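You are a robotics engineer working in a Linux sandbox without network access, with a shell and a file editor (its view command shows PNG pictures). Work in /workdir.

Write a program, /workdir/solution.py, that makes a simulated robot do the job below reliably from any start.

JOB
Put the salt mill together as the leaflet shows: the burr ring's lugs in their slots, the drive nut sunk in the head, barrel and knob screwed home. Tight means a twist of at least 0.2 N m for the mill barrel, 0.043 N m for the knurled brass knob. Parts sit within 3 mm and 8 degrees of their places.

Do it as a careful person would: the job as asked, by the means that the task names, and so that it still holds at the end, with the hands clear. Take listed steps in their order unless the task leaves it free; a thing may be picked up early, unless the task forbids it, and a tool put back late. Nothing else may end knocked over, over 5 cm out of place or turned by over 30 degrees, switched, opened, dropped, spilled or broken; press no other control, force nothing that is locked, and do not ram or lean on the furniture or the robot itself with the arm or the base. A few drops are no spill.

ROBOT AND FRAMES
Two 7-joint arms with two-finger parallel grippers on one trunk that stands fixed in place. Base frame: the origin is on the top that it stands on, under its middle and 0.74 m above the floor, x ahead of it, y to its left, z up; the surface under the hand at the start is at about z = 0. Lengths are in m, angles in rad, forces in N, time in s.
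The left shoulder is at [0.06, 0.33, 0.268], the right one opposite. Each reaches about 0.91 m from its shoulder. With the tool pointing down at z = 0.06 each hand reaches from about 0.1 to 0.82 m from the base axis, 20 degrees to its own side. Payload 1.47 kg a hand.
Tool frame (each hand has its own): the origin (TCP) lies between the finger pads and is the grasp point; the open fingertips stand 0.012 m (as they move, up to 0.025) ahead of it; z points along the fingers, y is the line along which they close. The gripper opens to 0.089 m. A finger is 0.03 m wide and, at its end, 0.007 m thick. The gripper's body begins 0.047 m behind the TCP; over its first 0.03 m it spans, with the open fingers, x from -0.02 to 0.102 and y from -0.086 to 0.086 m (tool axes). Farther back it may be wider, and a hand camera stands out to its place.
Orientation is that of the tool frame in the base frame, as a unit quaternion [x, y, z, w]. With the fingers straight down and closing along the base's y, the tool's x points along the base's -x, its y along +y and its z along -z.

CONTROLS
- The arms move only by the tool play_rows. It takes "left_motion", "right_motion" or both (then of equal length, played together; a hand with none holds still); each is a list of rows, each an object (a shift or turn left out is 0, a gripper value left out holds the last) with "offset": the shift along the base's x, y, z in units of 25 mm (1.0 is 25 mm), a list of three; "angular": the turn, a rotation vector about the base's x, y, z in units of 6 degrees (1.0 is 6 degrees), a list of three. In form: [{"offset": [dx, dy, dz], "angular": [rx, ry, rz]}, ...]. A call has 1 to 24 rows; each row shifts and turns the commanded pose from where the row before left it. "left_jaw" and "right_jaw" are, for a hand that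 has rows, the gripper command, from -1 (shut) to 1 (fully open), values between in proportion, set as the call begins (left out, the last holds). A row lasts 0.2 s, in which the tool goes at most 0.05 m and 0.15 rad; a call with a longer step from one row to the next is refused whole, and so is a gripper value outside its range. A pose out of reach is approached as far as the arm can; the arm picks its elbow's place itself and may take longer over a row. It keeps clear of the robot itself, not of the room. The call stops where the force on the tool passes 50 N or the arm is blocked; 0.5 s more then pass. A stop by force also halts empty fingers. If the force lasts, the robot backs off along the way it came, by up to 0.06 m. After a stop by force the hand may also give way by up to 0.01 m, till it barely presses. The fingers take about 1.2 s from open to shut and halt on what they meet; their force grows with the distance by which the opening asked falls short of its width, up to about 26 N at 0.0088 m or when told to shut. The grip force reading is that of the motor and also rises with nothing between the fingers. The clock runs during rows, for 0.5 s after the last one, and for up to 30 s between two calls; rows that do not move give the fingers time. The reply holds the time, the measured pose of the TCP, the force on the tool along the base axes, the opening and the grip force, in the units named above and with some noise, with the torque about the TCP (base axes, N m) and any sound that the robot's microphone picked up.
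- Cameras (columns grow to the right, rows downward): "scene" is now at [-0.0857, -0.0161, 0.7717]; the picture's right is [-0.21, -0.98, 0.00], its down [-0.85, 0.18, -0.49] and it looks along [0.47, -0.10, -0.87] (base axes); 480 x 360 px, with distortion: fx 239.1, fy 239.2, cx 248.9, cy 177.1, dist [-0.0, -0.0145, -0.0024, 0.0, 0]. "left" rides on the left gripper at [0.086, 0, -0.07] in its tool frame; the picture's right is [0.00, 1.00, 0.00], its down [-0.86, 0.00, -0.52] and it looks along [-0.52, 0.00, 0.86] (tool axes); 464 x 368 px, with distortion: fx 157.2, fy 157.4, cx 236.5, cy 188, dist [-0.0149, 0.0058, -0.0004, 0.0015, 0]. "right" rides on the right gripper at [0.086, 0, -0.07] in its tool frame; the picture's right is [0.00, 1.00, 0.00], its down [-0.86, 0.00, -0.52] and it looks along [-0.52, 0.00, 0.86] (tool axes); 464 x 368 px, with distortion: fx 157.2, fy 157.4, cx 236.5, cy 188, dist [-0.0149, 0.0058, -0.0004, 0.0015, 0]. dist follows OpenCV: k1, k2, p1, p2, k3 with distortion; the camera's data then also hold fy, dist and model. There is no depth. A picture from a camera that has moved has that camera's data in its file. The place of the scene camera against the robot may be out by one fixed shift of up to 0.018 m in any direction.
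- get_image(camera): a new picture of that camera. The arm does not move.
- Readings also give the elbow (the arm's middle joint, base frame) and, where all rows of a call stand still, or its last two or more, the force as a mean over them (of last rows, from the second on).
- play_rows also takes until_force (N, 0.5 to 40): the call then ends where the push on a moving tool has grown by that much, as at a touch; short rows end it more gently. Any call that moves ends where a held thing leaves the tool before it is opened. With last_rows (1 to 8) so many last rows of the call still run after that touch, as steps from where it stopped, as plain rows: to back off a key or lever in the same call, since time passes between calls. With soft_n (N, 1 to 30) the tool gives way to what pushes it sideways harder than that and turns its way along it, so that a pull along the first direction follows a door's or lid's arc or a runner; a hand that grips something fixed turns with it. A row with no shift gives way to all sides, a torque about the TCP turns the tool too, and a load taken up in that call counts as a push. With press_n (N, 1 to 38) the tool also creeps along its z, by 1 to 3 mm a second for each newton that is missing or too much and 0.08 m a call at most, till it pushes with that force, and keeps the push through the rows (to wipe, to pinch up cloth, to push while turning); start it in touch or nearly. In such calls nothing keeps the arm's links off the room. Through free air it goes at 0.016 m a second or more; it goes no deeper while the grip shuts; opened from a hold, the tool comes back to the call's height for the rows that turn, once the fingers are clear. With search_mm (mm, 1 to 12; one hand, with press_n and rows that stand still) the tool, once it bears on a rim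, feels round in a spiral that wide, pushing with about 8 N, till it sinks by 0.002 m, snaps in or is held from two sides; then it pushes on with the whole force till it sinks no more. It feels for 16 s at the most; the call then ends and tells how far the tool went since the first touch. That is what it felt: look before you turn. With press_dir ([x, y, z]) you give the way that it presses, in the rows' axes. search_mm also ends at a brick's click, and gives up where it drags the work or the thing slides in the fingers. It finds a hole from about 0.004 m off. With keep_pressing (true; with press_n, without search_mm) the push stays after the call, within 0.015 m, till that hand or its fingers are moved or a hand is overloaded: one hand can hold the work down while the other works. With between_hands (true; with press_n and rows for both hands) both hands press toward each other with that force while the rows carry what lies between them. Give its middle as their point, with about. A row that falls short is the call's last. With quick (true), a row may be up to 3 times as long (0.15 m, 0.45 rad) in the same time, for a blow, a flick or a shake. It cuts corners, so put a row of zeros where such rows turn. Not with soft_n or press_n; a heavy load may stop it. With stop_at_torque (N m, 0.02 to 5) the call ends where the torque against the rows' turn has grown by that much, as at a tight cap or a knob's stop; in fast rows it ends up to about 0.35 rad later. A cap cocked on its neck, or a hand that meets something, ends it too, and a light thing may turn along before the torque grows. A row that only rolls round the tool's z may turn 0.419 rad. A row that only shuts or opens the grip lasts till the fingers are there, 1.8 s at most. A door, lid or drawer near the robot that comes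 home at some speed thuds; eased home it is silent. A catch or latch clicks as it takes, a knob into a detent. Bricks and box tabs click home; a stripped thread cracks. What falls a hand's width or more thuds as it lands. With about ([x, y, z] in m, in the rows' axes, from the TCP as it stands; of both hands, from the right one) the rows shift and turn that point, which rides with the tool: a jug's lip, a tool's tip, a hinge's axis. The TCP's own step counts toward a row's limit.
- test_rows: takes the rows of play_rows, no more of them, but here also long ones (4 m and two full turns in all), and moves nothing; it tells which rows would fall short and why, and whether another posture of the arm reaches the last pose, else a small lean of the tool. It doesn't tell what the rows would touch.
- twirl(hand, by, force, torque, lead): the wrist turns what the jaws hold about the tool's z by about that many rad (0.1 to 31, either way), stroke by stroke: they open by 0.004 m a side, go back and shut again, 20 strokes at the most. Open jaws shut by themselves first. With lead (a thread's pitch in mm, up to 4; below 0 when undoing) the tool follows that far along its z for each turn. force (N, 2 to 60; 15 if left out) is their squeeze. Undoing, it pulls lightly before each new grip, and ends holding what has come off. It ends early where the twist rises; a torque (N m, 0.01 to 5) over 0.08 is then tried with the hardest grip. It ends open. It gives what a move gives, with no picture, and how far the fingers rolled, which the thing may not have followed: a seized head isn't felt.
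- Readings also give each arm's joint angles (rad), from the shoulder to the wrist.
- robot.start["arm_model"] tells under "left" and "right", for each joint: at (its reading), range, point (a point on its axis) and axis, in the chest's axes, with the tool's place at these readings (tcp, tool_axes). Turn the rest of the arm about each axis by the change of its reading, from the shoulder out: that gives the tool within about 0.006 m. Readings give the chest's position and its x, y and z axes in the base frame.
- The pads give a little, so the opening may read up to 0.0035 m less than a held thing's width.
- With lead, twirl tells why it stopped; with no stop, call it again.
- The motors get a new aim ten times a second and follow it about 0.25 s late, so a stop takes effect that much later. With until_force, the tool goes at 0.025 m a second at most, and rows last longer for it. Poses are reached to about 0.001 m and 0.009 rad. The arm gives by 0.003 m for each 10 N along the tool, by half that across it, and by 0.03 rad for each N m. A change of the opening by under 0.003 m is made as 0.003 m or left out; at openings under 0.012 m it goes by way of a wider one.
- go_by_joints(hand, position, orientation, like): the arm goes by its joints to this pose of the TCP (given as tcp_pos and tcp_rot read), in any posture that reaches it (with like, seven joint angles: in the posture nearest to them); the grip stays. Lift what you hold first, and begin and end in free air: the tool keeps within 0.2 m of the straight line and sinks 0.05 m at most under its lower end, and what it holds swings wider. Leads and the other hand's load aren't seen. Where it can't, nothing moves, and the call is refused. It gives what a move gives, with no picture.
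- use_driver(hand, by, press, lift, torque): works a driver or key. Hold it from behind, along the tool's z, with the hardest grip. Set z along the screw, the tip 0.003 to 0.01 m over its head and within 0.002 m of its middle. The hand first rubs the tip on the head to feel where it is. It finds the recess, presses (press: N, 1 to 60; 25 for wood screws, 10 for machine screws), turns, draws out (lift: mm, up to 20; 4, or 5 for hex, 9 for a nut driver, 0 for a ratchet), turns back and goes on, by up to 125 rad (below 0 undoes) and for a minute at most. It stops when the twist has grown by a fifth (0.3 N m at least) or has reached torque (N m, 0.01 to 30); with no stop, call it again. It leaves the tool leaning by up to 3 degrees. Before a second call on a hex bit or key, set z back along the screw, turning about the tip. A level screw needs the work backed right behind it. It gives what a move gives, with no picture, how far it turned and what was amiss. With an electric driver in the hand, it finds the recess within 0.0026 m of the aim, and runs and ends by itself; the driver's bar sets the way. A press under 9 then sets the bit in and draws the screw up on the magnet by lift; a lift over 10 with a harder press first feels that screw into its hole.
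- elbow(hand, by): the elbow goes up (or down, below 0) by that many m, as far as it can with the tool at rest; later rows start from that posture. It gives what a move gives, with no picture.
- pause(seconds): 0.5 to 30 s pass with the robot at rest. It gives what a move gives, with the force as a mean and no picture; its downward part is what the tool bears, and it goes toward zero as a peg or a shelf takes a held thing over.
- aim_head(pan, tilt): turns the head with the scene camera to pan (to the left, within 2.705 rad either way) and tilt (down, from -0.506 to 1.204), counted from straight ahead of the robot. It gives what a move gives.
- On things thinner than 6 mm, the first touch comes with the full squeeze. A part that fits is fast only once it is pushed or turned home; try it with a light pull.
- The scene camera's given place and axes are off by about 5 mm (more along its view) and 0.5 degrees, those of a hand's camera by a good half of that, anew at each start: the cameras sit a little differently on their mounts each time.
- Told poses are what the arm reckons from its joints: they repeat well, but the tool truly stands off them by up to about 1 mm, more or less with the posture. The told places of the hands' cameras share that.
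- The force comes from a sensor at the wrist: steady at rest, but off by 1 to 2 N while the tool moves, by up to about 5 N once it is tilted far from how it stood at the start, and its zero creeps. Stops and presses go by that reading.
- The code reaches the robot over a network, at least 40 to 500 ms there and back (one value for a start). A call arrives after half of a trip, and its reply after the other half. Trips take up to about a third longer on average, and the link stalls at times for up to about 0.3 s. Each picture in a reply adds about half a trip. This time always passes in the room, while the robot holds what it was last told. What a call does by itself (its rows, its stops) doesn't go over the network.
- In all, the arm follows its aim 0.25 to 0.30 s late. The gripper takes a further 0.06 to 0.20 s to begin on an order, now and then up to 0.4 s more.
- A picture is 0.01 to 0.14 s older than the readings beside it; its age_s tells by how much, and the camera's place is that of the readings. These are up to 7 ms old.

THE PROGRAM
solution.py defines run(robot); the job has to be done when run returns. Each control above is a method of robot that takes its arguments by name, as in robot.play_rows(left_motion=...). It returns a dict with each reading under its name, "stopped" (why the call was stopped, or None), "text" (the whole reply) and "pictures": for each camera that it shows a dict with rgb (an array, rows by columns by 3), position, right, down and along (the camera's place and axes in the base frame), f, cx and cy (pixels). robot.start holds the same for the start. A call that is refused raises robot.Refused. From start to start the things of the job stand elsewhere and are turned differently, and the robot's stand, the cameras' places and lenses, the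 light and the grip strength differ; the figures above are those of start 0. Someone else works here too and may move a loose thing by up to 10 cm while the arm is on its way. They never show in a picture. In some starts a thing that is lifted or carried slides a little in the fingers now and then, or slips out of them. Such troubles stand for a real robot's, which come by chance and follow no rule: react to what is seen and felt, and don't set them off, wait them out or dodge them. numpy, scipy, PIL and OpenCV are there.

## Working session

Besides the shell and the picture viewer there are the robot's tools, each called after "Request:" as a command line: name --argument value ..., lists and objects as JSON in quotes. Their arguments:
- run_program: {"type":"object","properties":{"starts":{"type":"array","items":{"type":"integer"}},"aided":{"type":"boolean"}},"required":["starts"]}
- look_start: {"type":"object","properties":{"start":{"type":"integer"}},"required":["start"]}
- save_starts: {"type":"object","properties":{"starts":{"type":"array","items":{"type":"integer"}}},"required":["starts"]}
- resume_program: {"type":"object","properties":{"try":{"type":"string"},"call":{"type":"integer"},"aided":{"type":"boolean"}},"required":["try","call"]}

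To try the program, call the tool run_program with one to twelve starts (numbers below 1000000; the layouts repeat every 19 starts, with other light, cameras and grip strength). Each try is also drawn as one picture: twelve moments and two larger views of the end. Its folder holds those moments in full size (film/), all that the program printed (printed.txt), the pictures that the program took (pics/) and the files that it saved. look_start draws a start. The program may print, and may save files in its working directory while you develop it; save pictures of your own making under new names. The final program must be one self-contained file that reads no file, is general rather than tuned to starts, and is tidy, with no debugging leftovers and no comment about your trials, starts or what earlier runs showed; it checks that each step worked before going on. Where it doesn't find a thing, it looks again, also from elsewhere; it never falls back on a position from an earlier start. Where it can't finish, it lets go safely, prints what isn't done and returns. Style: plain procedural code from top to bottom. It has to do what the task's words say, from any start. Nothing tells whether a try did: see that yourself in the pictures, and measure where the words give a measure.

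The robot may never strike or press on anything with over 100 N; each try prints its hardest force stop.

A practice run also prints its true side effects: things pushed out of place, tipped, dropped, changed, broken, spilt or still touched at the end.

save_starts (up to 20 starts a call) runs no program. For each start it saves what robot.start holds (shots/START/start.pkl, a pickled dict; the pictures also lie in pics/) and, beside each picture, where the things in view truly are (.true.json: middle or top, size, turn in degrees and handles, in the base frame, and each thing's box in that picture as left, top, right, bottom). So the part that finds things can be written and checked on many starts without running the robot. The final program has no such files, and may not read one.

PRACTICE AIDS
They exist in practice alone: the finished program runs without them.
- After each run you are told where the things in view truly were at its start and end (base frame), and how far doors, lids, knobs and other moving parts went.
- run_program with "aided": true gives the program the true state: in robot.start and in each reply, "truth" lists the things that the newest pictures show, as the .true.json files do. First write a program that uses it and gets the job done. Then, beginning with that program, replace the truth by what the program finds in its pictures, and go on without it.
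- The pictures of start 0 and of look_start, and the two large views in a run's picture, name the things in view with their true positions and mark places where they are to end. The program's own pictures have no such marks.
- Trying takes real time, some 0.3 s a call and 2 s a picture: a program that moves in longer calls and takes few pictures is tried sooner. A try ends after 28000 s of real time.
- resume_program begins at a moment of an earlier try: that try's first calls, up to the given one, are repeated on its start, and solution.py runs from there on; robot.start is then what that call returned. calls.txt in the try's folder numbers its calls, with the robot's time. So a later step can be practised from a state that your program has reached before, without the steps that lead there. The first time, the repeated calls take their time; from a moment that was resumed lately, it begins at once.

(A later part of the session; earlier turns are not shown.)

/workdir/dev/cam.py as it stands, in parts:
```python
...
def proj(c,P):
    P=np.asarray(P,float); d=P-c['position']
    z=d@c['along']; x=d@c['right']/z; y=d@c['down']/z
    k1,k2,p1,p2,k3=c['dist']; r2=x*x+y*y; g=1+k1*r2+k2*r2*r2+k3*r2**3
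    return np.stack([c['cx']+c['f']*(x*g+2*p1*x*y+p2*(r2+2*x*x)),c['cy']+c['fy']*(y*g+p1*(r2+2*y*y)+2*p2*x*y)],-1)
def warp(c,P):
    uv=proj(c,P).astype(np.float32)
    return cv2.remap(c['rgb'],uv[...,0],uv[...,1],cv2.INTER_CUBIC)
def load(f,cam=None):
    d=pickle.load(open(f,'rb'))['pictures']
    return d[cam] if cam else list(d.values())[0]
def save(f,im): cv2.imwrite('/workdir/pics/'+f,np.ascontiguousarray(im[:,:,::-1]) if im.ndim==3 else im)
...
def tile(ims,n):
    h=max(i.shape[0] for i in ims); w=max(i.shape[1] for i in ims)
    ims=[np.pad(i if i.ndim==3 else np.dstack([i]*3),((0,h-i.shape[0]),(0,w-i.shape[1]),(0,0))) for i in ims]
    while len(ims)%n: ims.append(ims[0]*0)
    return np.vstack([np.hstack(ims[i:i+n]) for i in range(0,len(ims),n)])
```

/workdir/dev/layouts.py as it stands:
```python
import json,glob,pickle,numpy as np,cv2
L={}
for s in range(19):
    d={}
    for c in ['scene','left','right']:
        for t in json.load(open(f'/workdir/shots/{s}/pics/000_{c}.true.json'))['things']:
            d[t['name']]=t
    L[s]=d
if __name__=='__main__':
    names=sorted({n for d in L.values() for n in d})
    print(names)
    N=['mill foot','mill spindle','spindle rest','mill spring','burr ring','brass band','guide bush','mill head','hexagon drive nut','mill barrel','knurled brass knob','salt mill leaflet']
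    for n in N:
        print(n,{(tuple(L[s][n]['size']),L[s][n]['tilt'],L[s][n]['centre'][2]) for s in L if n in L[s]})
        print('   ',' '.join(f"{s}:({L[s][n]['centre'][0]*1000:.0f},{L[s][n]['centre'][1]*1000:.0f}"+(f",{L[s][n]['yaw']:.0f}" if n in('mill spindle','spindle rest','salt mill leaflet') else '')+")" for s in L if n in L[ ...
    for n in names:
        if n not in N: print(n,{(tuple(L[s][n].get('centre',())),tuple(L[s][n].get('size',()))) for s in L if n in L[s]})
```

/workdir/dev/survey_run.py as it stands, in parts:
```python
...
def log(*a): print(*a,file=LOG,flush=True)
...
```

Request:
run_program --starts '[0,20,21,22,23,24,25,26,27,28,29,35]'

```text
start 0: the program ran to its end; ended at 50 s after 61 calls; force stops 0; side effects: none; picture: runs/015_start0/film.png
truly, at the start (base frame, m): mill foot middle [0.5, 0.178, 0.015], turned -23.0 degrees; mill spindle middle [0.396, -0.207, 0.027], turned -107.0 degrees; mill spring middle [0.41, -0.037, 0.012], turned -108.0 degrees; burr ring middle [0.464, 0.008, 0.014], turned 114.0 degrees; brass band middle [0.236, -0.08, 0.004], turned 24.0 degrees; guide bush middle [0.316, -0.023, 0.009], turned 103.0 degrees; mill head middle [0.319, 0.084, 0.019], turned -83.0 degrees; hexagon drive nut middle [0.42, 0.15, 0.007], turned 132.0 degrees; mill barrel middle [0.216, -0.285, 0.049], turned 62.0 degrees; knurled brass knob middle [0.304, -0.081, 0.01], turned 160.0 degrees; salt mill leaflet middle [0.616, -0.119, 0.133], turned -87.0 degrees; spindle rest middle [0.384, -0.246, 0.014], turned -107.0 degrees; hinge pin middle [0.345, 0.282, 0.02], turned -79.0 degrees; pin rest middle [0.345, 0.3, 0.01], turned -90.0 degrees; pin cap middle [0.345, 0.334, 0.02], turned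 67.0 degrees; ball knob middle [0.25, 0.31, 0.015], turned -90.0 degrees
truly, at the end (base frame, m): mill foot middle [0.5, 0.178, 0.015], turned -23.0 degrees; mill spindle middle [0.396, -0.207, 0.027], turned -107.0 degrees; mill spring middle [0.41, -0.037, 0.012], turned -108.0 degrees; burr ring middle [0.464, 0.008, 0.014], turned 114.0 degrees; brass band middle [0.236, -0.08, 0.004], turned 24.0 degrees; guide bush middle [0.316, -0.023, 0.009], turned 103.0 degrees; mill head middle [0.319, 0.084, 0.019], turned -83.0 degrees; hexagon drive nut middle [0.42, 0.15, 0.007], turned 132.0 degrees; mill barrel middle [0.216, -0.285, 0.049], turned 62.0 degrees; knurled brass knob middle [0.304, -0.081, 0.01], turned 160.0 degrees; spindle rest middle [0.384, -0.246, 0.014], turned -107.0 degrees; salt mill leaflet middle [0.616, -0.119, 0.133], turned -87.0 degrees; press lever middle [0.36, 0.585, 0.031], turned -90.0 degrees

start 20: the program ran to its end; ended at 49 s after 25 calls; force stops 0; side effects: none; picture: runs/015_start20/film.png
truly, at the start (base frame, m): mill foot middle [0.097, -0.15, 0.015], turned 34.0 degrees; mill spindle middle [0.441, -0.146, 0.027], turned -82.0 degrees; mill spring middle [0.296, -0.196, 0.012], turned 170.0 degrees; burr ring middle [0.336, 0.106, 0.014], turned -158.0 degrees; brass band middle [0.274, -0.022, 0.004], turned -151.0 degrees; guide bush middle [0.333, -0.11, 0.009], turned -79.0 degrees; mill head middle [0.227, -0.17, 0.019], turned -3.0 degrees; hexagon drive nut middle [0.458, 0.224, 0.007], turned 30.0 degrees; mill barrel middle [0.335, -0.32, 0.049], turned -14.0 degrees; knurled brass knob middle [0.353, -0.058, 0.01], turned -76.0 degrees; salt mill leaflet middle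 [0.61, -0.175, 0.133], turned -93.0 degrees; spindle rest middle [0.446, -0.186, 0.014], turned -82.0 degrees; light switch rocker middle [0.736, -0.4, 0.453], turned to 7.0 degrees (shut -7.0, open 7.0); hinge pin middle [0.345, 0.282, 0.02], turned -79.0 degrees; pin rest middle [0.345, 0.3, 0.01], turned -90.0 degrees; reamer cone middle [0.45, 0.335, 0.018], turned -90.0 degrees
truly, at the end (base frame, m): mill foot middle [0.097, -0.15, 0.015], turned 34.0 degrees; mill spindle middle [0.441, -0.146, 0.027], turned -82.0 degrees; mill spring middle [0.296, -0.196, 0.012], turned 170.0 degrees; burr ring middle [0.336, 0.106, 0.014], turned -158.0 degrees; brass band middle [0.274, -0.022, 0.004], turned -151.0 degrees; guide bush middle [0.333, -0.11, 0.009], turned -79.0 degrees; mill head middle [0.227, -0.17, 0.019], turned -3.0 degrees; hexagon drive nut middle [0.458, 0.224, 0.007], turned 30.0 degrees; mill barrel middle [0.335, -0.32, 0.049], turned -14.0 degrees; knurled brass knob middle [0.353, -0.058, 0.01], turned -76.0 degrees; spindle rest middle [0.446, -0.186, 0.014], turned -82.0 degrees; salt mill leaflet middle [0.61, -0.175, 0.133], turned -93.0 degrees; juice cup middle [0.26, 0.695, 0.031], turned -90.0 degrees
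truly, parts that move: light switch rocker turns from -7 (shut) to 7 (open) degrees: 7 at the start, 7 to 7 on the way, 7 at the end

start 21: the program ran to its end; ended at 43 s after 25 calls; force stops 0; side effects: none; picture: runs/015_start21/film.png
truly, at the start (base frame, m): mill foot middle [0.374, -0.038, 0.015], turned -126.0 degrees; mill spindle middle [0.461, -0.154, 0.027], turned -85.0 degrees; mill spring middle [0.421, 0.12, 0.006], turned 18.0 degrees; burr ring middle [0.206, -0.092, 0.014], turned 126.0 degrees; brass band middle [0.436, 0.077, 0.004], turned 172.0 degrees; guide bush middle [0.317, 0.064, 0.009], turned 93.0 degrees; mill head middle [0.297, -0.264, 0.019], turned -119.0 degrees; hexagon drive nut middle [0.317, -0.114, 0.007], turned 92.0 degrees; mill barrel middle [0.085, -0.116, 0.049], turned 101.0 degrees; knurled brass knob middle [0.436, -0.359, 0.01], turned -24.0 degrees; hinge pin middle [0.345, 0.282, 0.02], turned -79.0 degrees; spindle rest middle [0.464, -0.195, 0.014], turned -85.0 degrees; salt mill leaflet middle [0.608, -0.125, 0.133], turned -91.0 degrees; pin rest middle [0.345, 0.3, 0.01], turned -90.0 degrees; pin cap middle [0.345, 0.334, 0.02], turned 67.0 degrees; ball knob middle [0.25, 0.31, 0.015], turned -90.0 degrees
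truly, at the end (base frame, m): mill foot middle [0.374, -0.038, 0.015], turned -126.0 degrees; mill spindle middle [0.461, -0.154, 0.027], turned -85.0 degrees; mill spring middle [0.421, 0.12, 0.006], turned 18.0 degrees; burr ring middle [0.206, -0.092, 0.014], turned 126.0 degrees; brass band middle [0.436, 0.077, 0.004], turned 172.0 degrees; guide bush middle [0.317, 0.064, 0.009], turned 93.0 degrees; mill head middle [0.297, -0.264, 0.019], turned -119.0 degrees; hexagon drive nut middle [0.317, -0.114, 0.007], turned 92.0 degrees; mill barrel middle [0.085, -0.116, 0.049], turned 101.0 degrees; knurled brass knob middle [0.436, -0.359, 0.01], turned -24.0 degrees; spindle rest middle [0.464, -0.195, 0.014], turned -85.0 degrees; salt mill leaflet middle [0.608, -0.125, 0.133], turned -91.0 degrees; press lever middle [0.36, 0.585, 0.031], turned -90.0 degrees

start 22: the program ran to its end; ended at 45 s after 25 calls; force stops 0; side effects: none; picture: runs/015_start22/film.png
truly, at the start (base frame, m): mill foot middle [0.383, -0.047, 0.015], turned -163.0 degrees; mill spindle middle [0.455, -0.166, 0.027], turned -90.0 degrees; mill spring middle [0.443, 0.025, 0.012], turned -153.0 degrees; burr ring middle [0.348, 0.166, 0.014], turned -20.0 degrees; brass band middle [0.209, -0.048, 0.004], turned 50.0 degrees; guide bush middle [0.206, -0.124, 0.009], turned -74.0 degrees; mill head middle [0.174, -0.252, 0.019], turned 31.0 degrees; hexagon drive nut middle [0.375, 0.055, 0.007], turned 23.0 degrees; mill barrel middle [0.359, -0.178, 0.049], turned 130.0 degrees; knurled brass knob middle [0.25, -0.221, 0.01], turned -101.0 degrees; spindle rest middle [0.455, -0.207, 0.014], turned -90.0 degrees; salt mill leaflet middle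 [0.61, -0.085, 0.133], turned -96.0 degrees; hinge pin middle [0.345, 0.282, 0.02], turned -79.0 degrees; pin rest middle [0.345, 0.3, 0.01], turned -90.0 degrees; pin cap middle [0.345, 0.334, 0.02], turned 67.0 degrees; ball knob middle [0.25, 0.31, 0.015], turned -90.0 degrees
truly, at the end (base frame, m): mill foot middle [0.383, -0.047, 0.015], turned -163.0 degrees; mill spindle middle [0.455, -0.166, 0.027], turned -90.0 degrees; mill spring middle [0.443, 0.025, 0.012], turned -153.0 degrees; burr ring middle [0.348, 0.166, 0.014], turned -20.0 degrees; brass band middle [0.209, -0.048, 0.004], turned 50.0 degrees; guide bush middle [0.206, -0.124, 0.009], turned -74.0 degrees; mill head middle [0.174, -0.252, 0.019], turned 31.0 degrees; hexagon drive nut middle [0.375, 0.055, 0.007], turned 23.0 degrees; mill barrel middle [0.359, -0.178, 0.049], turned 130.0 degrees; knurled brass knob middle [0.25, -0.221, 0.01], turned -101.0 degrees; spindle rest middle [0.455, -0.207, 0.014], turned -90.0 degrees; salt mill leaflet middle [0.61, -0.085, 0.133], turned -96.0 degrees; press lever middle [0.36, 0.585, 0.031], turned -90.0 degrees

start 23: the program ran to its end; ended at 56 s after 25 calls; force stops 0; side effects: none; picture: runs/015_start23/film.png
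truly, at the start (base frame, m): mill foot middle [0.362, 0.189, 0.015], turned -166.0 degrees; mill spindle middle [0.434, -0.072, 0.027], turned -83.0 degrees; mill spring middle [0.285, -0.361, 0.012], turned -14.0 degrees; burr ring middle [0.183, -0.063, 0.014], turned -73.0 degrees; brass band middle [0.263, -0.027, 0.004], turned -38.0 degrees; guide bush middle [0.242, -0.118, 0.009], turned 165.0 degrees; mill head middle [0.397, 0.085, 0.019], turned -68.0 degrees; hexagon drive nut middle [0.211, 0.068, 0.007], turned -88.0 degrees; mill barrel middle [0.456, -0.34, 0.049], turned 88.0 degrees; knurled brass knob middle [0.31, -0.194, 0.01], turned -150.0 degrees; spindle rest middle [0.439, -0.113, 0.014], turned -83.0 degrees; salt mill leaflet middle [0.606, -0.085, 0.133], turned -90.0 degrees; hinge pin middle [0.345, 0.282, 0.02], turned -79.0 degrees; pin rest middle [0.345, 0.3, 0.01], turned -90.0 degrees; pin cap middle [0.345, 0.334, 0.02], turned 67.0 degrees; ball knob middle [0.25, 0.31, 0.015], turned -90.0 degrees
truly, at the end (base frame, m): mill foot middle [0.362, 0.189, 0.015], turned -166.0 degrees; mill spindle middle [0.434, -0.072, 0.027], turned -83.0 degrees; mill spring middle [0.285, -0.361, 0.012], turned -14.0 degrees; burr ring middle [0.183, -0.063, 0.014], turned -73.0 degrees; brass band middle [0.263, -0.027, 0.004], turned -38.0 degrees; guide bush middle [0.242, -0.118, 0.009], turned 165.0 degrees; mill head middle [0.397, 0.085, 0.019], turned -68.0 degrees; hexagon drive nut middle [0.211, 0.068, 0.007], turned -88.0 degrees; mill barrel middle [0.456, -0.34, 0.049], turned 88.0 degrees; knurled brass knob middle [0.31, -0.194, 0.01], turned -150.0 degrees; spindle rest middle [0.439, -0.113, 0.014], turned -83.0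 degrees; salt mill leaflet middle [0.606, -0.085, 0.133], turned -90.0 degrees; press lever middle [0.36, 0.585, 0.031], turned -90.0 degrees
truly, parts that move: light switch rocker turns from -7 (shut) to 7 (open) degrees: 7 at the start, 7 to 7 on the way, 7 at the end

start 24: the program ran to its end; ended at 46 s after 25 calls; force stops 0; side effects: none; picture: runs/015_start24/film.png
truly, at the start (base frame, m): mill foot middle [0.341, -0.196, 0.015], turned -176.0 degrees; mill spindle middle [0.44, -0.178, 0.027], turned -87.0 degrees; mill spring middle [0.294, -0.121, 0.012], turned -102.0 degrees; burr ring middle [0.267, -0.261, 0.014], turned -29.0 degrees; brass band middle [0.412, 0.1, 0.004], turned -107.0 degrees; guide bush middle [0.232, -0.157, 0.009], turned -146.0 degrees; mill head middle [0.306, 0.081, 0.019], turned -163.0 degrees; hexagon drive nut middle [0.299, -0.068, 0.007], turned 42.0 degrees; mill barrel middle [0.541, -0.342, 0.049], turned -33.0 degrees; knurled brass knob middle [0.428, 0.002, 0.01], turned -167.0 degrees; spindle rest middle [0.442, -0.219, 0.014], turned -87.0 degrees; salt mill leaflet middle [0.615, -0.066, 0.133], turned -85.0 degrees; hinge pin middle [0.345, 0.282, 0.02], turned -79.0 degrees; light switch rocker middle [0.736, -0.4, 0.453], turned to 7.0 degrees (shut -7.0, open 7.0); pin rest middle [0.345, 0.3, 0.01], turned -90.0 degrees; reamer cone middle [0.45, 0.335, 0.018], turned -90.0 degrees
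truly, at the end (base frame, m): mill foot middle [0.341, -0.196, 0.015], turned -176.0 degrees; mill spindle middle [0.44, -0.178, 0.027], turned -87.0 degrees; mill spring middle [0.294, -0.121, 0.012], turned -102.0 degrees; burr ring middle [0.267, -0.261, 0.014], turned -29.0 degrees; brass band middle [0.412, 0.1, 0.004], turned -107.0 degrees; guide bush middle [0.232, -0.157, 0.009], turned -146.0 degrees; mill head middle [0.306, 0.081, 0.019], turned -163.0 degrees; hexagon drive nut middle [0.299, -0.068, 0.007], turned 42.0 degrees; mill barrel middle [0.541, -0.342, 0.049], turned -33.0 degrees; knurled brass knob middle [0.428, 0.002, 0.01], turned -167.0 degrees; spindle rest middle [0.442, -0.219, 0.014], turned -87.0 degrees; salt mill leaflet middle [0.615, -0.066, 0.133], turned -85.0 degrees
truly, parts that move: light switch rocker turns from -7 (shut) to 7 (open) degrees: 7 at the start, 7 to 7 on the way, 7 at the end

start 25: the program ran to its end; ended at 49 s after 25 calls; force stops 0; side effects: none; picture: runs/015_start25/film.png
truly, at the start (base frame, m): mill foot middle [0.232, 0.019, 0.015], turned -101.0 degrees; mill spindle middle [0.482, -0.205, 0.027], turned -95.0 degrees; burr ring middle [0.386, 0.098, 0.014], turned 176.0 degrees; brass band middle [0.459, 0.152, 0.004], turned 134.0 degrees; guide bush middle [0.32, 0.088, 0.009], turned -5.0 degrees; mill head middle [0.344, 0.014, 0.019], turned -163.0 degrees; hexagon drive nut middle [0.264, -0.172, 0.007], turned 111.0 degrees; mill barrel middle [0.327, -0.114, 0.049], turned 180.0 degrees; knurled brass knob middle [0.518, -0.377, 0.01], turned 175.0 degrees; hinge pin middle [0.345, 0.282, 0.02], turned -79.0 degrees; spindle rest middle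 [0.478, -0.246, 0.014], turned -95.0 degrees; pin rest middle [0.345, 0.3, 0.01], turned -90.0 degrees; reamer cone middle [0.45, 0.335, 0.018], turned -90.0 degrees; pin cap middle [0.345, 0.334, 0.02], turned 67.0 degrees; ball knob middle [0.25, 0.31, 0.015], turned -90.0 degrees; salt mill leaflet middle [0.627, -0.1, 0.133], turned -90.0 degrees
truly, at the end (base frame, m): mill foot middle [0.232, 0.019, 0.015], turned -101.0 degrees; mill spindle middle [0.482, -0.205, 0.027], turned -95.0 degrees; mill spring middle [0.145, -0.257, 0.012], turned -67.0 degrees; burr ring middle [0.386, 0.098, 0.014], turned 176.0 degrees; brass band middle [0.459, 0.152, 0.004], turned 134.0 degrees; guide bush middle [0.32, 0.088, 0.009], turned -5.0 degrees; mill head middle [0.344, 0.014, 0.019], turned -163.0 degrees; hexagon drive nut middle [0.264, -0.172, 0.007], turned 111.0 degrees; mill barrel middle [0.327, -0.114, 0.049], turned 180.0 degrees; knurled brass knob middle [0.518, -0.377, 0.01], turned 175.0 degrees; spindle rest middle [0.478, -0.246, 0.014], turned -95.0 degrees; salt mill leaflet middle [0.627, -0.1, 0.133], turned -90.0 degrees; press lever middle [0.36, 0.585, 0.031], turned -90.0 degrees

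start 26: the program ran to its end; ended at 44 s after 25 calls; force stops 0; side effects: none; picture: runs/015_start26/film.png
truly, at the start (base frame, m): mill foot middle [0.296, -0.307, 0.015], turned -174.0 degrees; mill spindle middle [0.455, -0.38, 0.027], turned -80.0 degrees; mill spring middle [0.171, -0.517, 0.012], turned 44.0 degrees; burr ring middle [0.278, -0.212, 0.014], turned 178.0 degrees; brass band middle [0.141, -0.179, 0.004], turned -47.0 degrees; guide bush middle [0.2, -0.274, 0.009], turned 78.0 degrees; mill head middle [0.327, -0.056, 0.019], turned -14.0 degrees; hexagon drive nut middle [0.417, -0.228, 0.007], turned 52.0 degrees; mill barrel middle [0.176, -0.436, 0.049], turned 13.0 degrees; knurled brass knob middle [0.288, -0.401, 0.01], turned -65.0 degrees; hinge pin middle [0.345, 0.082, 0.02], turned -79.0 degrees; reamer cone middle [0.45, 0.135, 0.018], turned -90.0 degrees; pin cap middle [0.345, 0.134, 0.02], turned 67.0 degrees; pin rest middle [0.345, 0.1, 0.01], turned -90.0 degrees; ball knob middle [0.25, 0.11, 0.015], turned -90.0 degrees; green press stand middle [0.416, 0.26, 0.08], turned -90.0 degrees
truly, at the end (base frame, m): mill foot middle [0.296, -0.307, 0.015], turned -174.0 degrees; mill spindle middle [0.455, -0.38, 0.027], turned -80.0 degrees; burr ring middle [0.278, -0.212, 0.014], turned 178.0 degrees; brass band middle [0.141, -0.179, 0.004], turned -47.0 degrees; guide bush middle [0.2, -0.274, 0.009], turned 78.0 degrees; mill head middle [0.327, -0.056, 0.019], turned -14.0 degrees; hexagon drive nut middle [0.417, -0.228, 0.007], turned 52.0 degrees; mill barrel middle [0.176, -0.436, 0.049], turned 13.0 degrees; knurled brass knob middle [0.288, -0.401, 0.01], turned -65.0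 degrees; spindle rest middle [0.462, -0.421, 0.014], turned -80.0 degrees; salt mill leaflet middle [0.634, -0.268, 0.133], turned -90.0 degrees; hinge pin middle [0.345, 0.082, 0.02], turned -79.0 degrees

start 27: the program ran to its end; ended at 49 s after 25 calls; force stops 0; side effects: none; picture: runs/015_start27/film.png
truly, at the start (base frame, m): mill foot middle [0.135, -0.049, 0.015], turned 82.0 degrees; mill spindle middle [0.352, -0.178, 0.027], turned -75.0 degrees; mill spring middle [0.171, -0.109, 0.012], turned -62.0 degrees; burr ring middle [0.232, -0.039, 0.014], turned -12.0 degrees; brass band middle [0.233, -0.149, 0.004], turned -78.0 degrees; guide bush middle [0.143, -0.164, 0.009], turned 176.0 degrees; mill head middle [0.33, 0.056, 0.019], turned 118.0 degrees; hexagon drive nut middle [0.214, 0.174, 0.007], turned 116.0 degrees; mill barrel middle [0.247, -0.248, 0.049], turned 33.0 degrees; knurled brass knob middle [0.263, -0.339, 0.01], turned 162.0 degrees; salt mill leaflet middle [0.567, -0.141, 0.133], turned -85.0 degrees; spindle rest middle [0.363, -0.218, 0.014], turned -75.0 degrees; hinge pin middle [0.295, 0.282, 0.02], turned -79.0 degrees
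truly, at the end (base frame, m): mill foot middle [0.135, -0.049, 0.015], turned 82.0 degrees; mill spindle middle [0.352, -0.178, 0.027], turned -75.0 degrees; mill spring middle [0.171, -0.109, 0.012], turned -62.0 degrees; burr ring middle [0.232, -0.039, 0.014], turned -12.0 degrees; brass band middle [0.233, -0.149, 0.004], turned -78.0 degrees; guide bush middle [0.143, -0.164, 0.009], turned 176.0 degrees; mill head middle [0.33, 0.056, 0.019], turned 118.0 degrees; hexagon drive nut middle [0.214, 0.174, 0.007], turned 116.0 degrees; mill barrel middle [0.247, -0.248, 0.049], turned 33.0 degrees; knurled brass knob middle [0.263, -0.339, 0.01], turned 162.0 degrees; spindle rest middle [0.363, -0.218, 0.014], turned -75.0 degrees; salt mill leaflet middle [0.567, -0.141, 0.133], turned -85.0 degrees

start 28: the program ran to its end; ended at 44 s after 25 calls; force stops 0; side effects: none; picture: runs/015_start28/film.png
truly, at the start (base frame, m): mill foot middle [0.442, 0.061, 0.015], turned 60.0 degrees; mill spindle middle [0.435, -0.169, 0.027], turned -99.0 degrees; burr ring middle [0.333, -0.043, 0.014], turned 4.0 degrees; brass band middle [0.368, 0.175, 0.004], turned -129.0 degrees; guide bush middle [0.272, 0.068, 0.009], turned -42.0 degrees; mill head middle [0.294, -0.133, 0.019], turned 54.0 degrees; hexagon drive nut middle [0.338, 0.019, 0.007], turned 25.0 degrees; mill barrel middle [0.348, -0.245, 0.049], turned 178.0 degrees; knurled brass knob middle [0.249, -0.213, 0.01], turned -4.0 degrees; spindle rest middle [0.428, -0.21, 0.014], turned -99.0 degrees; salt mill leaflet middle [0.598, -0.092, 0.133], turned -89.0 degrees; hinge pin middle [0.345, 0.282, 0.02], turned -79.0 degrees; pin rest middle [0.345, 0.3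, 0.01], turned -90.0 degrees; pin cap middle [0.345, 0.334, 0.02], turned 67.0 degrees; ball knob middle [0.25, 0.31, 0.015], turned -90.0 degrees; reamer cone middle [0.45, 0.335, 0.018], turned -90.0 degrees
truly, at the end (base frame, m): mill foot middle [0.442, 0.061, 0.015], turned 60.0 degrees; mill spindle middle [0.435, -0.169, 0.027], turned -99.0 degrees; mill spring middle [0.135, -0.128, 0.012], turned 157.0 degrees; burr ring middle [0.333, -0.043, 0.014], turned 4.0 degrees; brass band middle [0.368, 0.175, 0.004], turned -129.0 degrees; guide bush middle [0.272, 0.068, 0.009], turned -42.0 degrees; mill head middle [0.294, -0.133, 0.019], turned 54.0 degrees; hexagon drive nut middle [0.338, 0.019, 0.007], turned 25.0 degrees; mill barrel middle [0.348, -0.245, 0.049], turned 178.0 degrees; knurled brass knob middle [0.249, -0.213, 0.01], turned -4.0 degrees; spindle rest middle [0.428, -0.21, 0.014], turned -99.0 degrees; salt mill leaflet middle [0.598, -0.092, 0.133], turned -89.0 degrees; juice cup middle [0.26, 0.695, 0.031], turned -90.0 degrees; press lever middle [0.36, 0.585, 0.031], turned -90.0 degrees

start 29: the program ran to its end; ended at 42 s after 25 calls; force stops 0; side effects: none; picture: runs/015_start29/film.png
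truly, at the start (base frame, m): mill foot middle [0.361, -0.184, 0.015], turned -6.0 degrees; mill spindle middle [0.451, -0.149, 0.027], turned -90.0 degrees; mill spring middle [0.402, -0.376, 0.012], turned 113.0 degrees; burr ring middle [0.368, -0.062, 0.014], turned -95.0 degrees; brass band middle [0.262, -0.313, 0.004], turned 14.0 degrees; guide bush middle [0.367, 0.166, 0.009], turned 151.0 degrees; mill head middle [0.24, 0.02, 0.019], turned -159.0 degrees; hexagon drive nut middle [0.332, 0.021, 0.007], turned -26.0 degrees; mill barrel middle [0.376, -0.286, 0.049], turned -90.0 degrees; knurled brass knob middle [0.234, -0.157, 0.01], turned 176.0 degrees; salt mill leaflet middle [0.616, -0.052, 0.133], turned -85.0 degrees; spindle rest middle [0.451, -0.19, 0.014], turned -90.0 degrees; hinge pin middle [0.345, 0.282, 0.02], turned -79.0 degrees; light switch rocker middle [0.736, -0.4, 0.453], turned to 7.0 degrees (shut -7.0, open 7.0); pin rest middle [0.345, 0.3, 0.01], turned -90.0 degrees
truly, at the end (base frame, m): mill foot middle [0.361, -0.184, 0.015], turned -6.0 degrees; mill spindle middle [0.451, -0.149, 0.027], turned -90.0 degrees; mill spring middle [0.402, -0.376, 0.012], turned 113.0 degrees; burr ring middle [0.368, -0.062, 0.014], turned -95.0 degrees; brass band middle [0.262, -0.313, 0.004], turned 14.0 degrees; guide bush middle [0.367, 0.166, 0.009], turned 151.0 degrees; mill head middle [0.24, 0.02, 0.019], turned -159.0 degrees; hexagon drive nut middle [0.332, 0.021, 0.007], turned -26.0 degrees; mill barrel middle [0.376, -0.286, 0.049], turned -90.0 degrees; knurled brass knob middle [0.234, -0.157, 0.01], turned 176.0 degrees; spindle rest middle [0.451, -0.19, 0.014], turned -90.0 degrees; juice cup middle [0.26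, 0.695, 0.031], turned -90.0 degrees; salt mill leaflet middle [0.616, -0.052, 0.133], turned -85.0 degrees
truly, parts that move: light switch rocker turns from -7 (shut) to 7 (open) degrees: 7 at the start, 7 to 7 on the way, 7 at the end

start 35: the program ran to its end; ended at 40 s after 25 calls; force stops 0; side effects: none; picture: runs/015_start35/film.png
truly, at the start (base frame, m): mill foot middle [0.163, -0.543, 0.015], turned -33.0 degrees; mill spindle middle [0.436, -0.364, 0.027], turned -85.0 degrees; mill spring middle [0.395, -0.227, 0.012], turned -13.0 degrees; burr ring middle [0.181, -0.279, 0.014], turned -49.0 degrees; brass band middle [0.366, -0.095, 0.004], turned -86.0 degrees; guide bush middle [0.196, -0.202, 0.009], turned -123.0 degrees; mill head middle [0.268, -0.477, 0.019], turned 106.0 degrees; hexagon drive nut middle [0.343, -0.299, 0.007], turned -14.0 degrees; mill barrel middle [0.332, -0.587, 0.049], turned -43.0 degrees; knurled brass knob middle [0.293, -0.277, 0.01], turned 167.0 degrees; hinge pin middle [0.345, 0.082, 0.02], turned -79.0 degrees; spindle rest middle [0.44, -0.405, 0.014], turned -85.0 degrees; pin rest middle [0.345, 0.1, 0.01], turned -90.0 degrees; pin cap middle [0.345, 0.134, 0.02], turned 67.0 degrees; reamer cone middle [0.45, 0.135, 0.018], turned -90.0 degrees; ball knob middle [0.25, 0.11, 0.015], turned -90.0 degrees
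truly, at the end (base frame, m): mill foot middle [0.163, -0.543, 0.015], turned -33.0 degrees; mill spindle middle [0.436, -0.364, 0.027], turned -85.0 degrees; mill spring middle [0.395, -0.227, 0.012], turned -13.0 degrees; burr ring middle [0.181, -0.279, 0.014], turned -49.0 degrees; brass band middle [0.366, -0.095, 0.004], turned -86.0 degrees; guide bush middle [0.196, -0.202, 0.009], turned -123.0 degrees; mill head middle [0.268, -0.477, 0.019], turned 106.0 degrees; hexagon drive nut middle [0.343, -0.299, 0.007], turned -14.0 degrees; mill barrel middle [0.332, -0.587, 0.049], turned -43.0 degrees; knurled brass knob middle [0.293, -0.277, 0.01], turned 167.0 degrees; spindle rest middle [0.44, -0.405, 0.014], turned -85.0 degrees; salt mill leaflet middle [0.633, -0.32, 0.133], turned -90.0 degrees; hinge pin middle [0.345, 0.082, 0.02], turned -79.0 degrees
truly, parts that move: light switch rocker turns from -7 (shut) to 7 (open) degrees: 7 at the start, 7 to 7 on the way, 7 at the end
```

```bash
cd /workdir
head -13 runs/015_start0/log.txt | cut -c1-150; sed -n 14p runs/015_start0/log.txt; tail -n +15 runs/015_start0/log.txt | sed -e "s/\['.*'\]//" | cut -c1-260 | grep -v '^time' | awk 'NR%2==0' | head -20; grep -h -v 'None$' runs/015_start[23]*/log.txt | cut -c1-200
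```

```text
3.8 [-1.576e+00 -7.000e-01  3.000e-03  2.260e+00  2.000e-03  1.578e+00
 -5.000e-03] None
0 9.8 [ 0.36  -0.235  0.17 ] [-0.2 -0.3  0.2] [ 0.48  -0.372 -0.019  2.576 -0.276  1.072  2.18 ] None
1 15.6 [ 0.328 -0.586  0.17 ] [ 0.3 -0.1  0.2] [-0.817 -0.187 -0.077  2.412  0.271  1.026 -2.087] None
2 20.9 [ 0.232 -0.484  0.17 ] [-0.1  0.2 -0.5] [-0.511 -0.866  0.019  2.908 -0.272  1.121  1.719] None
3 24.6 [ 0.495 -0.56   0.26 ] [-0.1 -0.3 -0.3] [-0.482 -0.105 -0.054  2.135  0.164  0.894 -0.625] None
4 27.2 [ 0.495 -0.33   0.26 ] [-0.1 -0.9  0.2] [-0.007 -0.323  0.003  2.356  0.003  0.848 -0.009] None
5 28.9 [ 0.495 -0.1    0.26 ] [ 0.1 -0.3 -0. ] [ 0.522 -0.103  0.014  2.131 -0.171  0.899  0.627] None
6 30.7 [0.499 0.128 0.26 ] [-0.2  0.  -0.5] [ 0.792  0.372  0.065  1.536 -0.173  1.012  0.576] None
7 34.1 [0.36  0.105 0.18 ] [0.7 0.2 0.1] [ 0.853  0.115  0.066  2.114  0.237  0.719 -0.819] None
8 37.2 [ 0.425 -0.07   0.17 ] [-0.1 -0.5 -0.4] [ 0.524  0.159  0.028  1.995  0.143  1.213 -2.656] None
9 40.0 [ 0.212 -0.001  0.17 ] [-0.1  0.  -0.2] [ 1.038 -0.405  0.012  2.667  0.305  0.73  -1.084] None
10 43.0 [ 0.226 -0.098  0.17 ] [-0.2  0.   0.4] [ 0.89  -0.356 -0.009  2.539  0.093  1.208 -2.829] None
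11 45.1 [ 0.286 -0.332  0.17 ] [-0.5 -0.  -0.2] [-0.075 -0.604 -0.04   2.723  0.093  1.264 -2.759] None
[0.145, -0.257, 0.034] left 0 33  left hand would fall short: row 3, 4 (row 3: the arm would meet the other arm; short by 0.095 m and 0.0 rad; no clear posture reaches the last pose from here)
[0.145, -0.257, 0.034] left 45 33  left hand would fall short: row 3, 4 (row 3: the arm would meet the other arm; short by 0.17 m and 0.0 rad; no clear posture reaches the last pose from here)
[0.145, -0.257, 0.034] left 135 0  left hand would fall short: row 3, 4 (row 3: the arm would meet the robot's body; short by 0.092 m and 0.0 rad; no clear posture reaches the last pose from here)
[0.145, -0.257, 0.034] left 180 0  left hand would fall short: row 3, 4 (row 3: the arm would meet the other arm; short by 0.051 m and 0.0 rad; no clear posture reaches the last pose from here)
[0.145, -0.257, 0.034] left 225 0  left hand would fall short: row 3, 4 (row 3: the arm would meet the other arm; short by 0.045 m and 0.0 rad; no clear posture reaches the last pose from here; it does with the tool turned by [-0.262, 0.0, 0.0] rad about the b
[0.145, -0.257, 0.034] left 270 0  left hand would fall short: row 3, 4 (row 3: the arm would meet the other arm; short by 0.081 m and 0.0 rad; no clear posture reaches the last pose from here)
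[0.145, -0.257, 0.034] left 315 0  left hand would fall short: row 3, 4 (row 3: the arm would meet the other arm; short by 0.092 m and 0.0 rad; no clear posture reaches the last pose from here)
[0.145, -0.257, 0.034] right 180 33  right hand would fall short: row 4 (row 4: the arm would meet the robot's body; short by 0.135 m and 0.0 rad; no clear posture reaches the last pose from here; it does with the tool turned by [-0.436, 0.0, 0.279] rad about 
[0.145, -0.257, 0.034] right 270 33  right hand would fall short: row 3, 4 (row 3: the arm would meet the robot's body; short by 0.022 m and 0.0 rad; no clear posture reaches the last pose from here; it does with the tool turned by [0.0, 0.436, -0.279] rad abo
[0.163, -0.255, 0.026] left 0 33  left hand would fall short: row 3, 4 (row 3: the arm would meet the other arm; short by 0.084 m and 0.0 rad; no clear posture reaches the last pose from here)
[0.163, -0.255, 0.026] left 45 33  left hand would fall short: row 3, 4 (row 3: the arm would meet the other arm; short by 0.157 m and 0.0 rad; no clear posture reaches the last pose from here)
[0.163, -0.255, 0.026] left 135 0  left hand would fall short: row 3, 4 (row 3: the arm would meet the other arm; short by 0.063 m and 0.0 rad; no clear posture reaches the last pose from here)
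[0.163, -0.255, 0.026] left 180 0  left hand would fall short: row 3, 4 (row 3: the arm would meet the other arm; short by 0.02 m and 0.0 rad; no clear posture reaches the last pose from here; it does with the tool turned by [-0.262, 0.0, 0.0] rad about the ba
[0.163, -0.255, 0.026] left 225 0  left hand would fall short: row 3, 4 (row 3: the arm would meet the other arm; short by 0.021 m and 0.0 rad; another posture of the arm reaches the last pose)
[0.163, -0.255, 0.026] left 270 0  left hand would fall short: row 3, 4 (row 3: the arm would meet the other arm; short by 0.067 m and 0.0 rad; no clear posture reaches the last pose from here; it does with the tool turned by [-0.262, 0.0, 0.0] rad about the b
[0.163, -0.255, 0.026] left 315 0  left hand would fall short: row 3, 4 (row 3: the arm would meet the other arm; short by 0.063 m and 0.0 rad; no clear posture reaches the last pose from here)
[0.163, -0.255, 0.026] right 180 33  every row is in reach
[0.163, -0.255, 0.026] right 270 33  right hand would fall short: row 4 (row 4: the arm would meet the robot's body; short by 0.067 m and 0.0 rad; another posture of the arm reaches the last pose)
4 26.6 [ 0.495 -0.33   0.26 ] [ 0.6 -1.1 -0.4] [-2.000e-03 -3.190e-01 -2.000e-03  2.353e+00  0.000e+00  8.480e-01
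0 9.7 [ 0.36  -0.235  0.17 ] [ 0.5 -0.1  0.2] [ 4.610e-01 -3.700e-01 -2.000e-03  2.574e+00 -2.710e-01  1.070e+00
4 26.2 [ 0.495 -0.33   0.26 ] [ 0.5  0.4 -0.5] [-5.000e-03 -3.230e-01  5.000e-03  2.358e+00  2.000e-03  8.430e-01
4 30.3 [ 0.495 -0.33   0.26 ] [-0.1  0.5 -0.1] [ 3.000e-03 -3.230e-01 -2.000e-03  2.358e+00 -2.000e-03  8.450e-01
3.8 [-1.583e+00 -7.000e-01  7.000e-03  2.262e+00  2.000e-03  1.578e+00
4 26.8 [ 0.495 -0.33   0.26 ] [-0.1  0.3  0.1] [ 2.000e-03 -3.230e-01 -2.000e-03  2.356e+00 -2.000e-03  8.480e-01
10 43.7 [ 0.226 -0.098  0.17 ] [0.1 0.1 0.6] [ 8.810e-01 -3.630e-01 -2.000e-03  2.545e+00  9.800e-02  1.203e+00
3.9 [-1.580e+00 -7.000e-01  2.000e-03  2.260e+00  7.000e-03  1.578e+00
3.7 [-1.574e+00 -7.000e-01 -2.000e-03  2.262e+00  2.000e-03  1.578e+00
4 27.6 [ 0.495 -0.33   0.26 ] [-0.   0.4 -0. ] [-5.000e-03 -3.250e-01  5.000e-03  2.358e+00  5.000e-03  8.460e-01
3.6 [-1.581e+00 -6.950e-01  5.000e-03  2.258e+00  5.000e-03  1.581e+00
5 28.2 [ 0.495 -0.1    0.26 ] [0.3 0.5 0.3] [ 5.390e-01 -1.030e-01 -2.000e-03  2.133e+00 -1.690e-01  8.940e-01
4.4 [-1.573e+00 -6.980e-01 -2.000e-03  2.260e+00  2.000e-03  1.580e+00
4 23.6 [ 0.495 -0.33   0.26 ] [-0.1  0.1  0.3] [-5.000e-03 -3.230e-01  7.000e-03  2.354e+00 -2.000e-03  8.500e-01
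10 40.1 [ 0.226 -0.098  0.17 ] [-0.1  0.2  0.3] [ 8.850e-01 -3.580e-01 -2.000e-03  2.541e+00  9.400e-02  1.206e+00
4 23.4 [ 0.495 -0.33   0.26 ] [ 0.4 -0.2 -0.1] [-9.000e-03 -3.190e-01  9.000e-03  2.351e+00  0.000e+00  8.530e-01
```

```bash
cd /workdir && grep "right" runs/015_start0/log.txt | sed -e "s/\['.*'\]//" | cut -c1-60,100-200; cat > dev/data.py <<'E'
import sys,glob,pickle,numpy as np,cv2
sys.path.insert(0,'/workdir/dev')
from layouts import L
from cam import save,tile
np.set_printoptions(precision=2,suppress=True,linewidth=200)
TR={s:{n.split()[-1]:t for n,t in L[s].items() if n not in('ball knob','pin rest','citrus press leaflet')} for s in L}
TR[8]['spring']={'centre':[.171,-.109,.012],'yaw':0,'tilt':0}; TR[9]['spring']={'centre':[.135,-.128,.012],'yaw':0,'tilt':0}
STARTS=[0,20,21,22,23,24,25,26,27,28,29,35]
def replies(s): return [pickle.load(open(f,'rb')) for f in sorted(glob.glob(f'/workdir/runs/015_start{s}/sv*.pkl'))]
E
python3 - <<'E'
import sys; sys.path.insert(0,'dev')
from data import *
from cam import proj,warp
X,Y=np.meshgrid(np.arange(.70,0,-.002),np.arange(.35,-.72,-.002),indexing='ij')
ims=[]
for s in (20,26,27):
    acc=[]
    for r in replies(s):
        c=r['pictures']['right']; P=np.dstack([X,Y,X*0+.005]); uv=proj(c,P); d=P-c['position']
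        ok=(uv[...,0]>2)&(uv[...,0]<461)&(uv[...,1]>2)&(uv[...,1]<208)&(d@c['along']>.1)
        acc.append(np.where(ok[...,None],warp(c,P),np.nan))
    acc=np.array(acc); n=np.isfinite(acc[...,0]).sum(0)
    m=np.nan_to_num(np.nanmedian(acc,0)); l=np.log(cv2.GaussianBlur(m,(0,0),1)+8)
    sat=l[...,0]-l[...,2]; hue=l[...,0]-l[...,1]-.4*sat
    ims+=[m.astype(np.uint8),np.clip(sat*200+20,0,255).astype(np.uint8),np.clip(hue*500+128,0,255).astype(np.uint8)]
save('v.png',tile(ims,3))
for s in STARTS:
    c=replies(s)[9]['pictures']['right']['rgb']; print(s,np.median(c[40:180,150:320].reshape(-1,3),0),np.median(c[340:365,170:300].reshape(-1,3),0),[int(np.median(r['pictures']['right']['rgb'])) for r in replies(s)])
E
```

```text
[0.145, -0.257, 0.034] right 180 33  right hand would fall sthe robot's body; short by 0.135 m and 0.0 rad; no clear posture reaches the last pose from here; it 
[0.145, -0.257, 0.034] right 225 33  every row is in reach
[0.145, -0.257, 0.034] right 270 33  right hand would fall set the robot's body; short by 0.022 m and 0.0 rad; no clear posture reaches the last pose from here; 
[0.163, -0.255, 0.026] right 180 33  every row is in reach
[0.163, -0.255, 0.026] right 225 33  every row is in reach
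[0.163, -0.255, 0.026] right 270 33  right hand would fall sthe robot's body; short by 0.067 m and 0.0 rad; another posture of the arm reaches the last pose)
0 [184. 151. 107.] [160. 152. 145.] [146, 148, 148, 151, 141, 159, 167, 140, 134, 134, 137, 127]
20 [145. 116.  78.] [167. 158. 146.] [106, 108, 111, 113, 129, 128, 115, 103, 116, 105, 114, 101]
21 [171. 134.  93.] [183. 168. 159.] [103, 114, 114, 111, 112, 137, 119, 106, 105, 116, 97, 109]
22 [167. 138.  96.] [148. 144. 135.] [121, 128, 139, 130, 118, 136, 131, 119, 115, 122, 128, 111]
23 [142. 120.  83.] [131. 130. 126.] [116, 111, 121, 104, 102, 116, 111, 104, 98, 97, 94, 104]
24 [200. 157. 105.] [188. 173. 158.] [120, 126, 140, 144, 134, 147, 137, 138, 130, 142, 138, 137]
25 [175. 136.  88.] [171. 157. 138.] [120, 126, 141, 129, 131, 147, 137, 109, 125, 124, 127, 124]
26 [154. 124.  85.] [169. 163. 156.] [132, 136, 153, 129, 146, 125, 144, 111, 121, 111, 126, 130]
27 [154. 123.  80.] [165. 154. 139.] [134, 129, 129, 121, 140, 143, 116, 115, 116, 115, 122, 123]
28 [166. 128.  81.] [149. 135. 115.] [106, 112, 128, 113, 132, 124, 121, 114, 111, 113, 114, 116]
29 [171. 142. 102.] [174. 169. 163.] [114, 125, 134, 126, 129, 149, 152, 128, 113, 128, 122, 131]
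35 [145. 114.  77.] [159. 153. 145.] [118, 112, 118, 122, 130, 117, 126, 110, 99, 100, 111, 118]<stdin>:13: RuntimeWarning: All-NaN slice encountered
```

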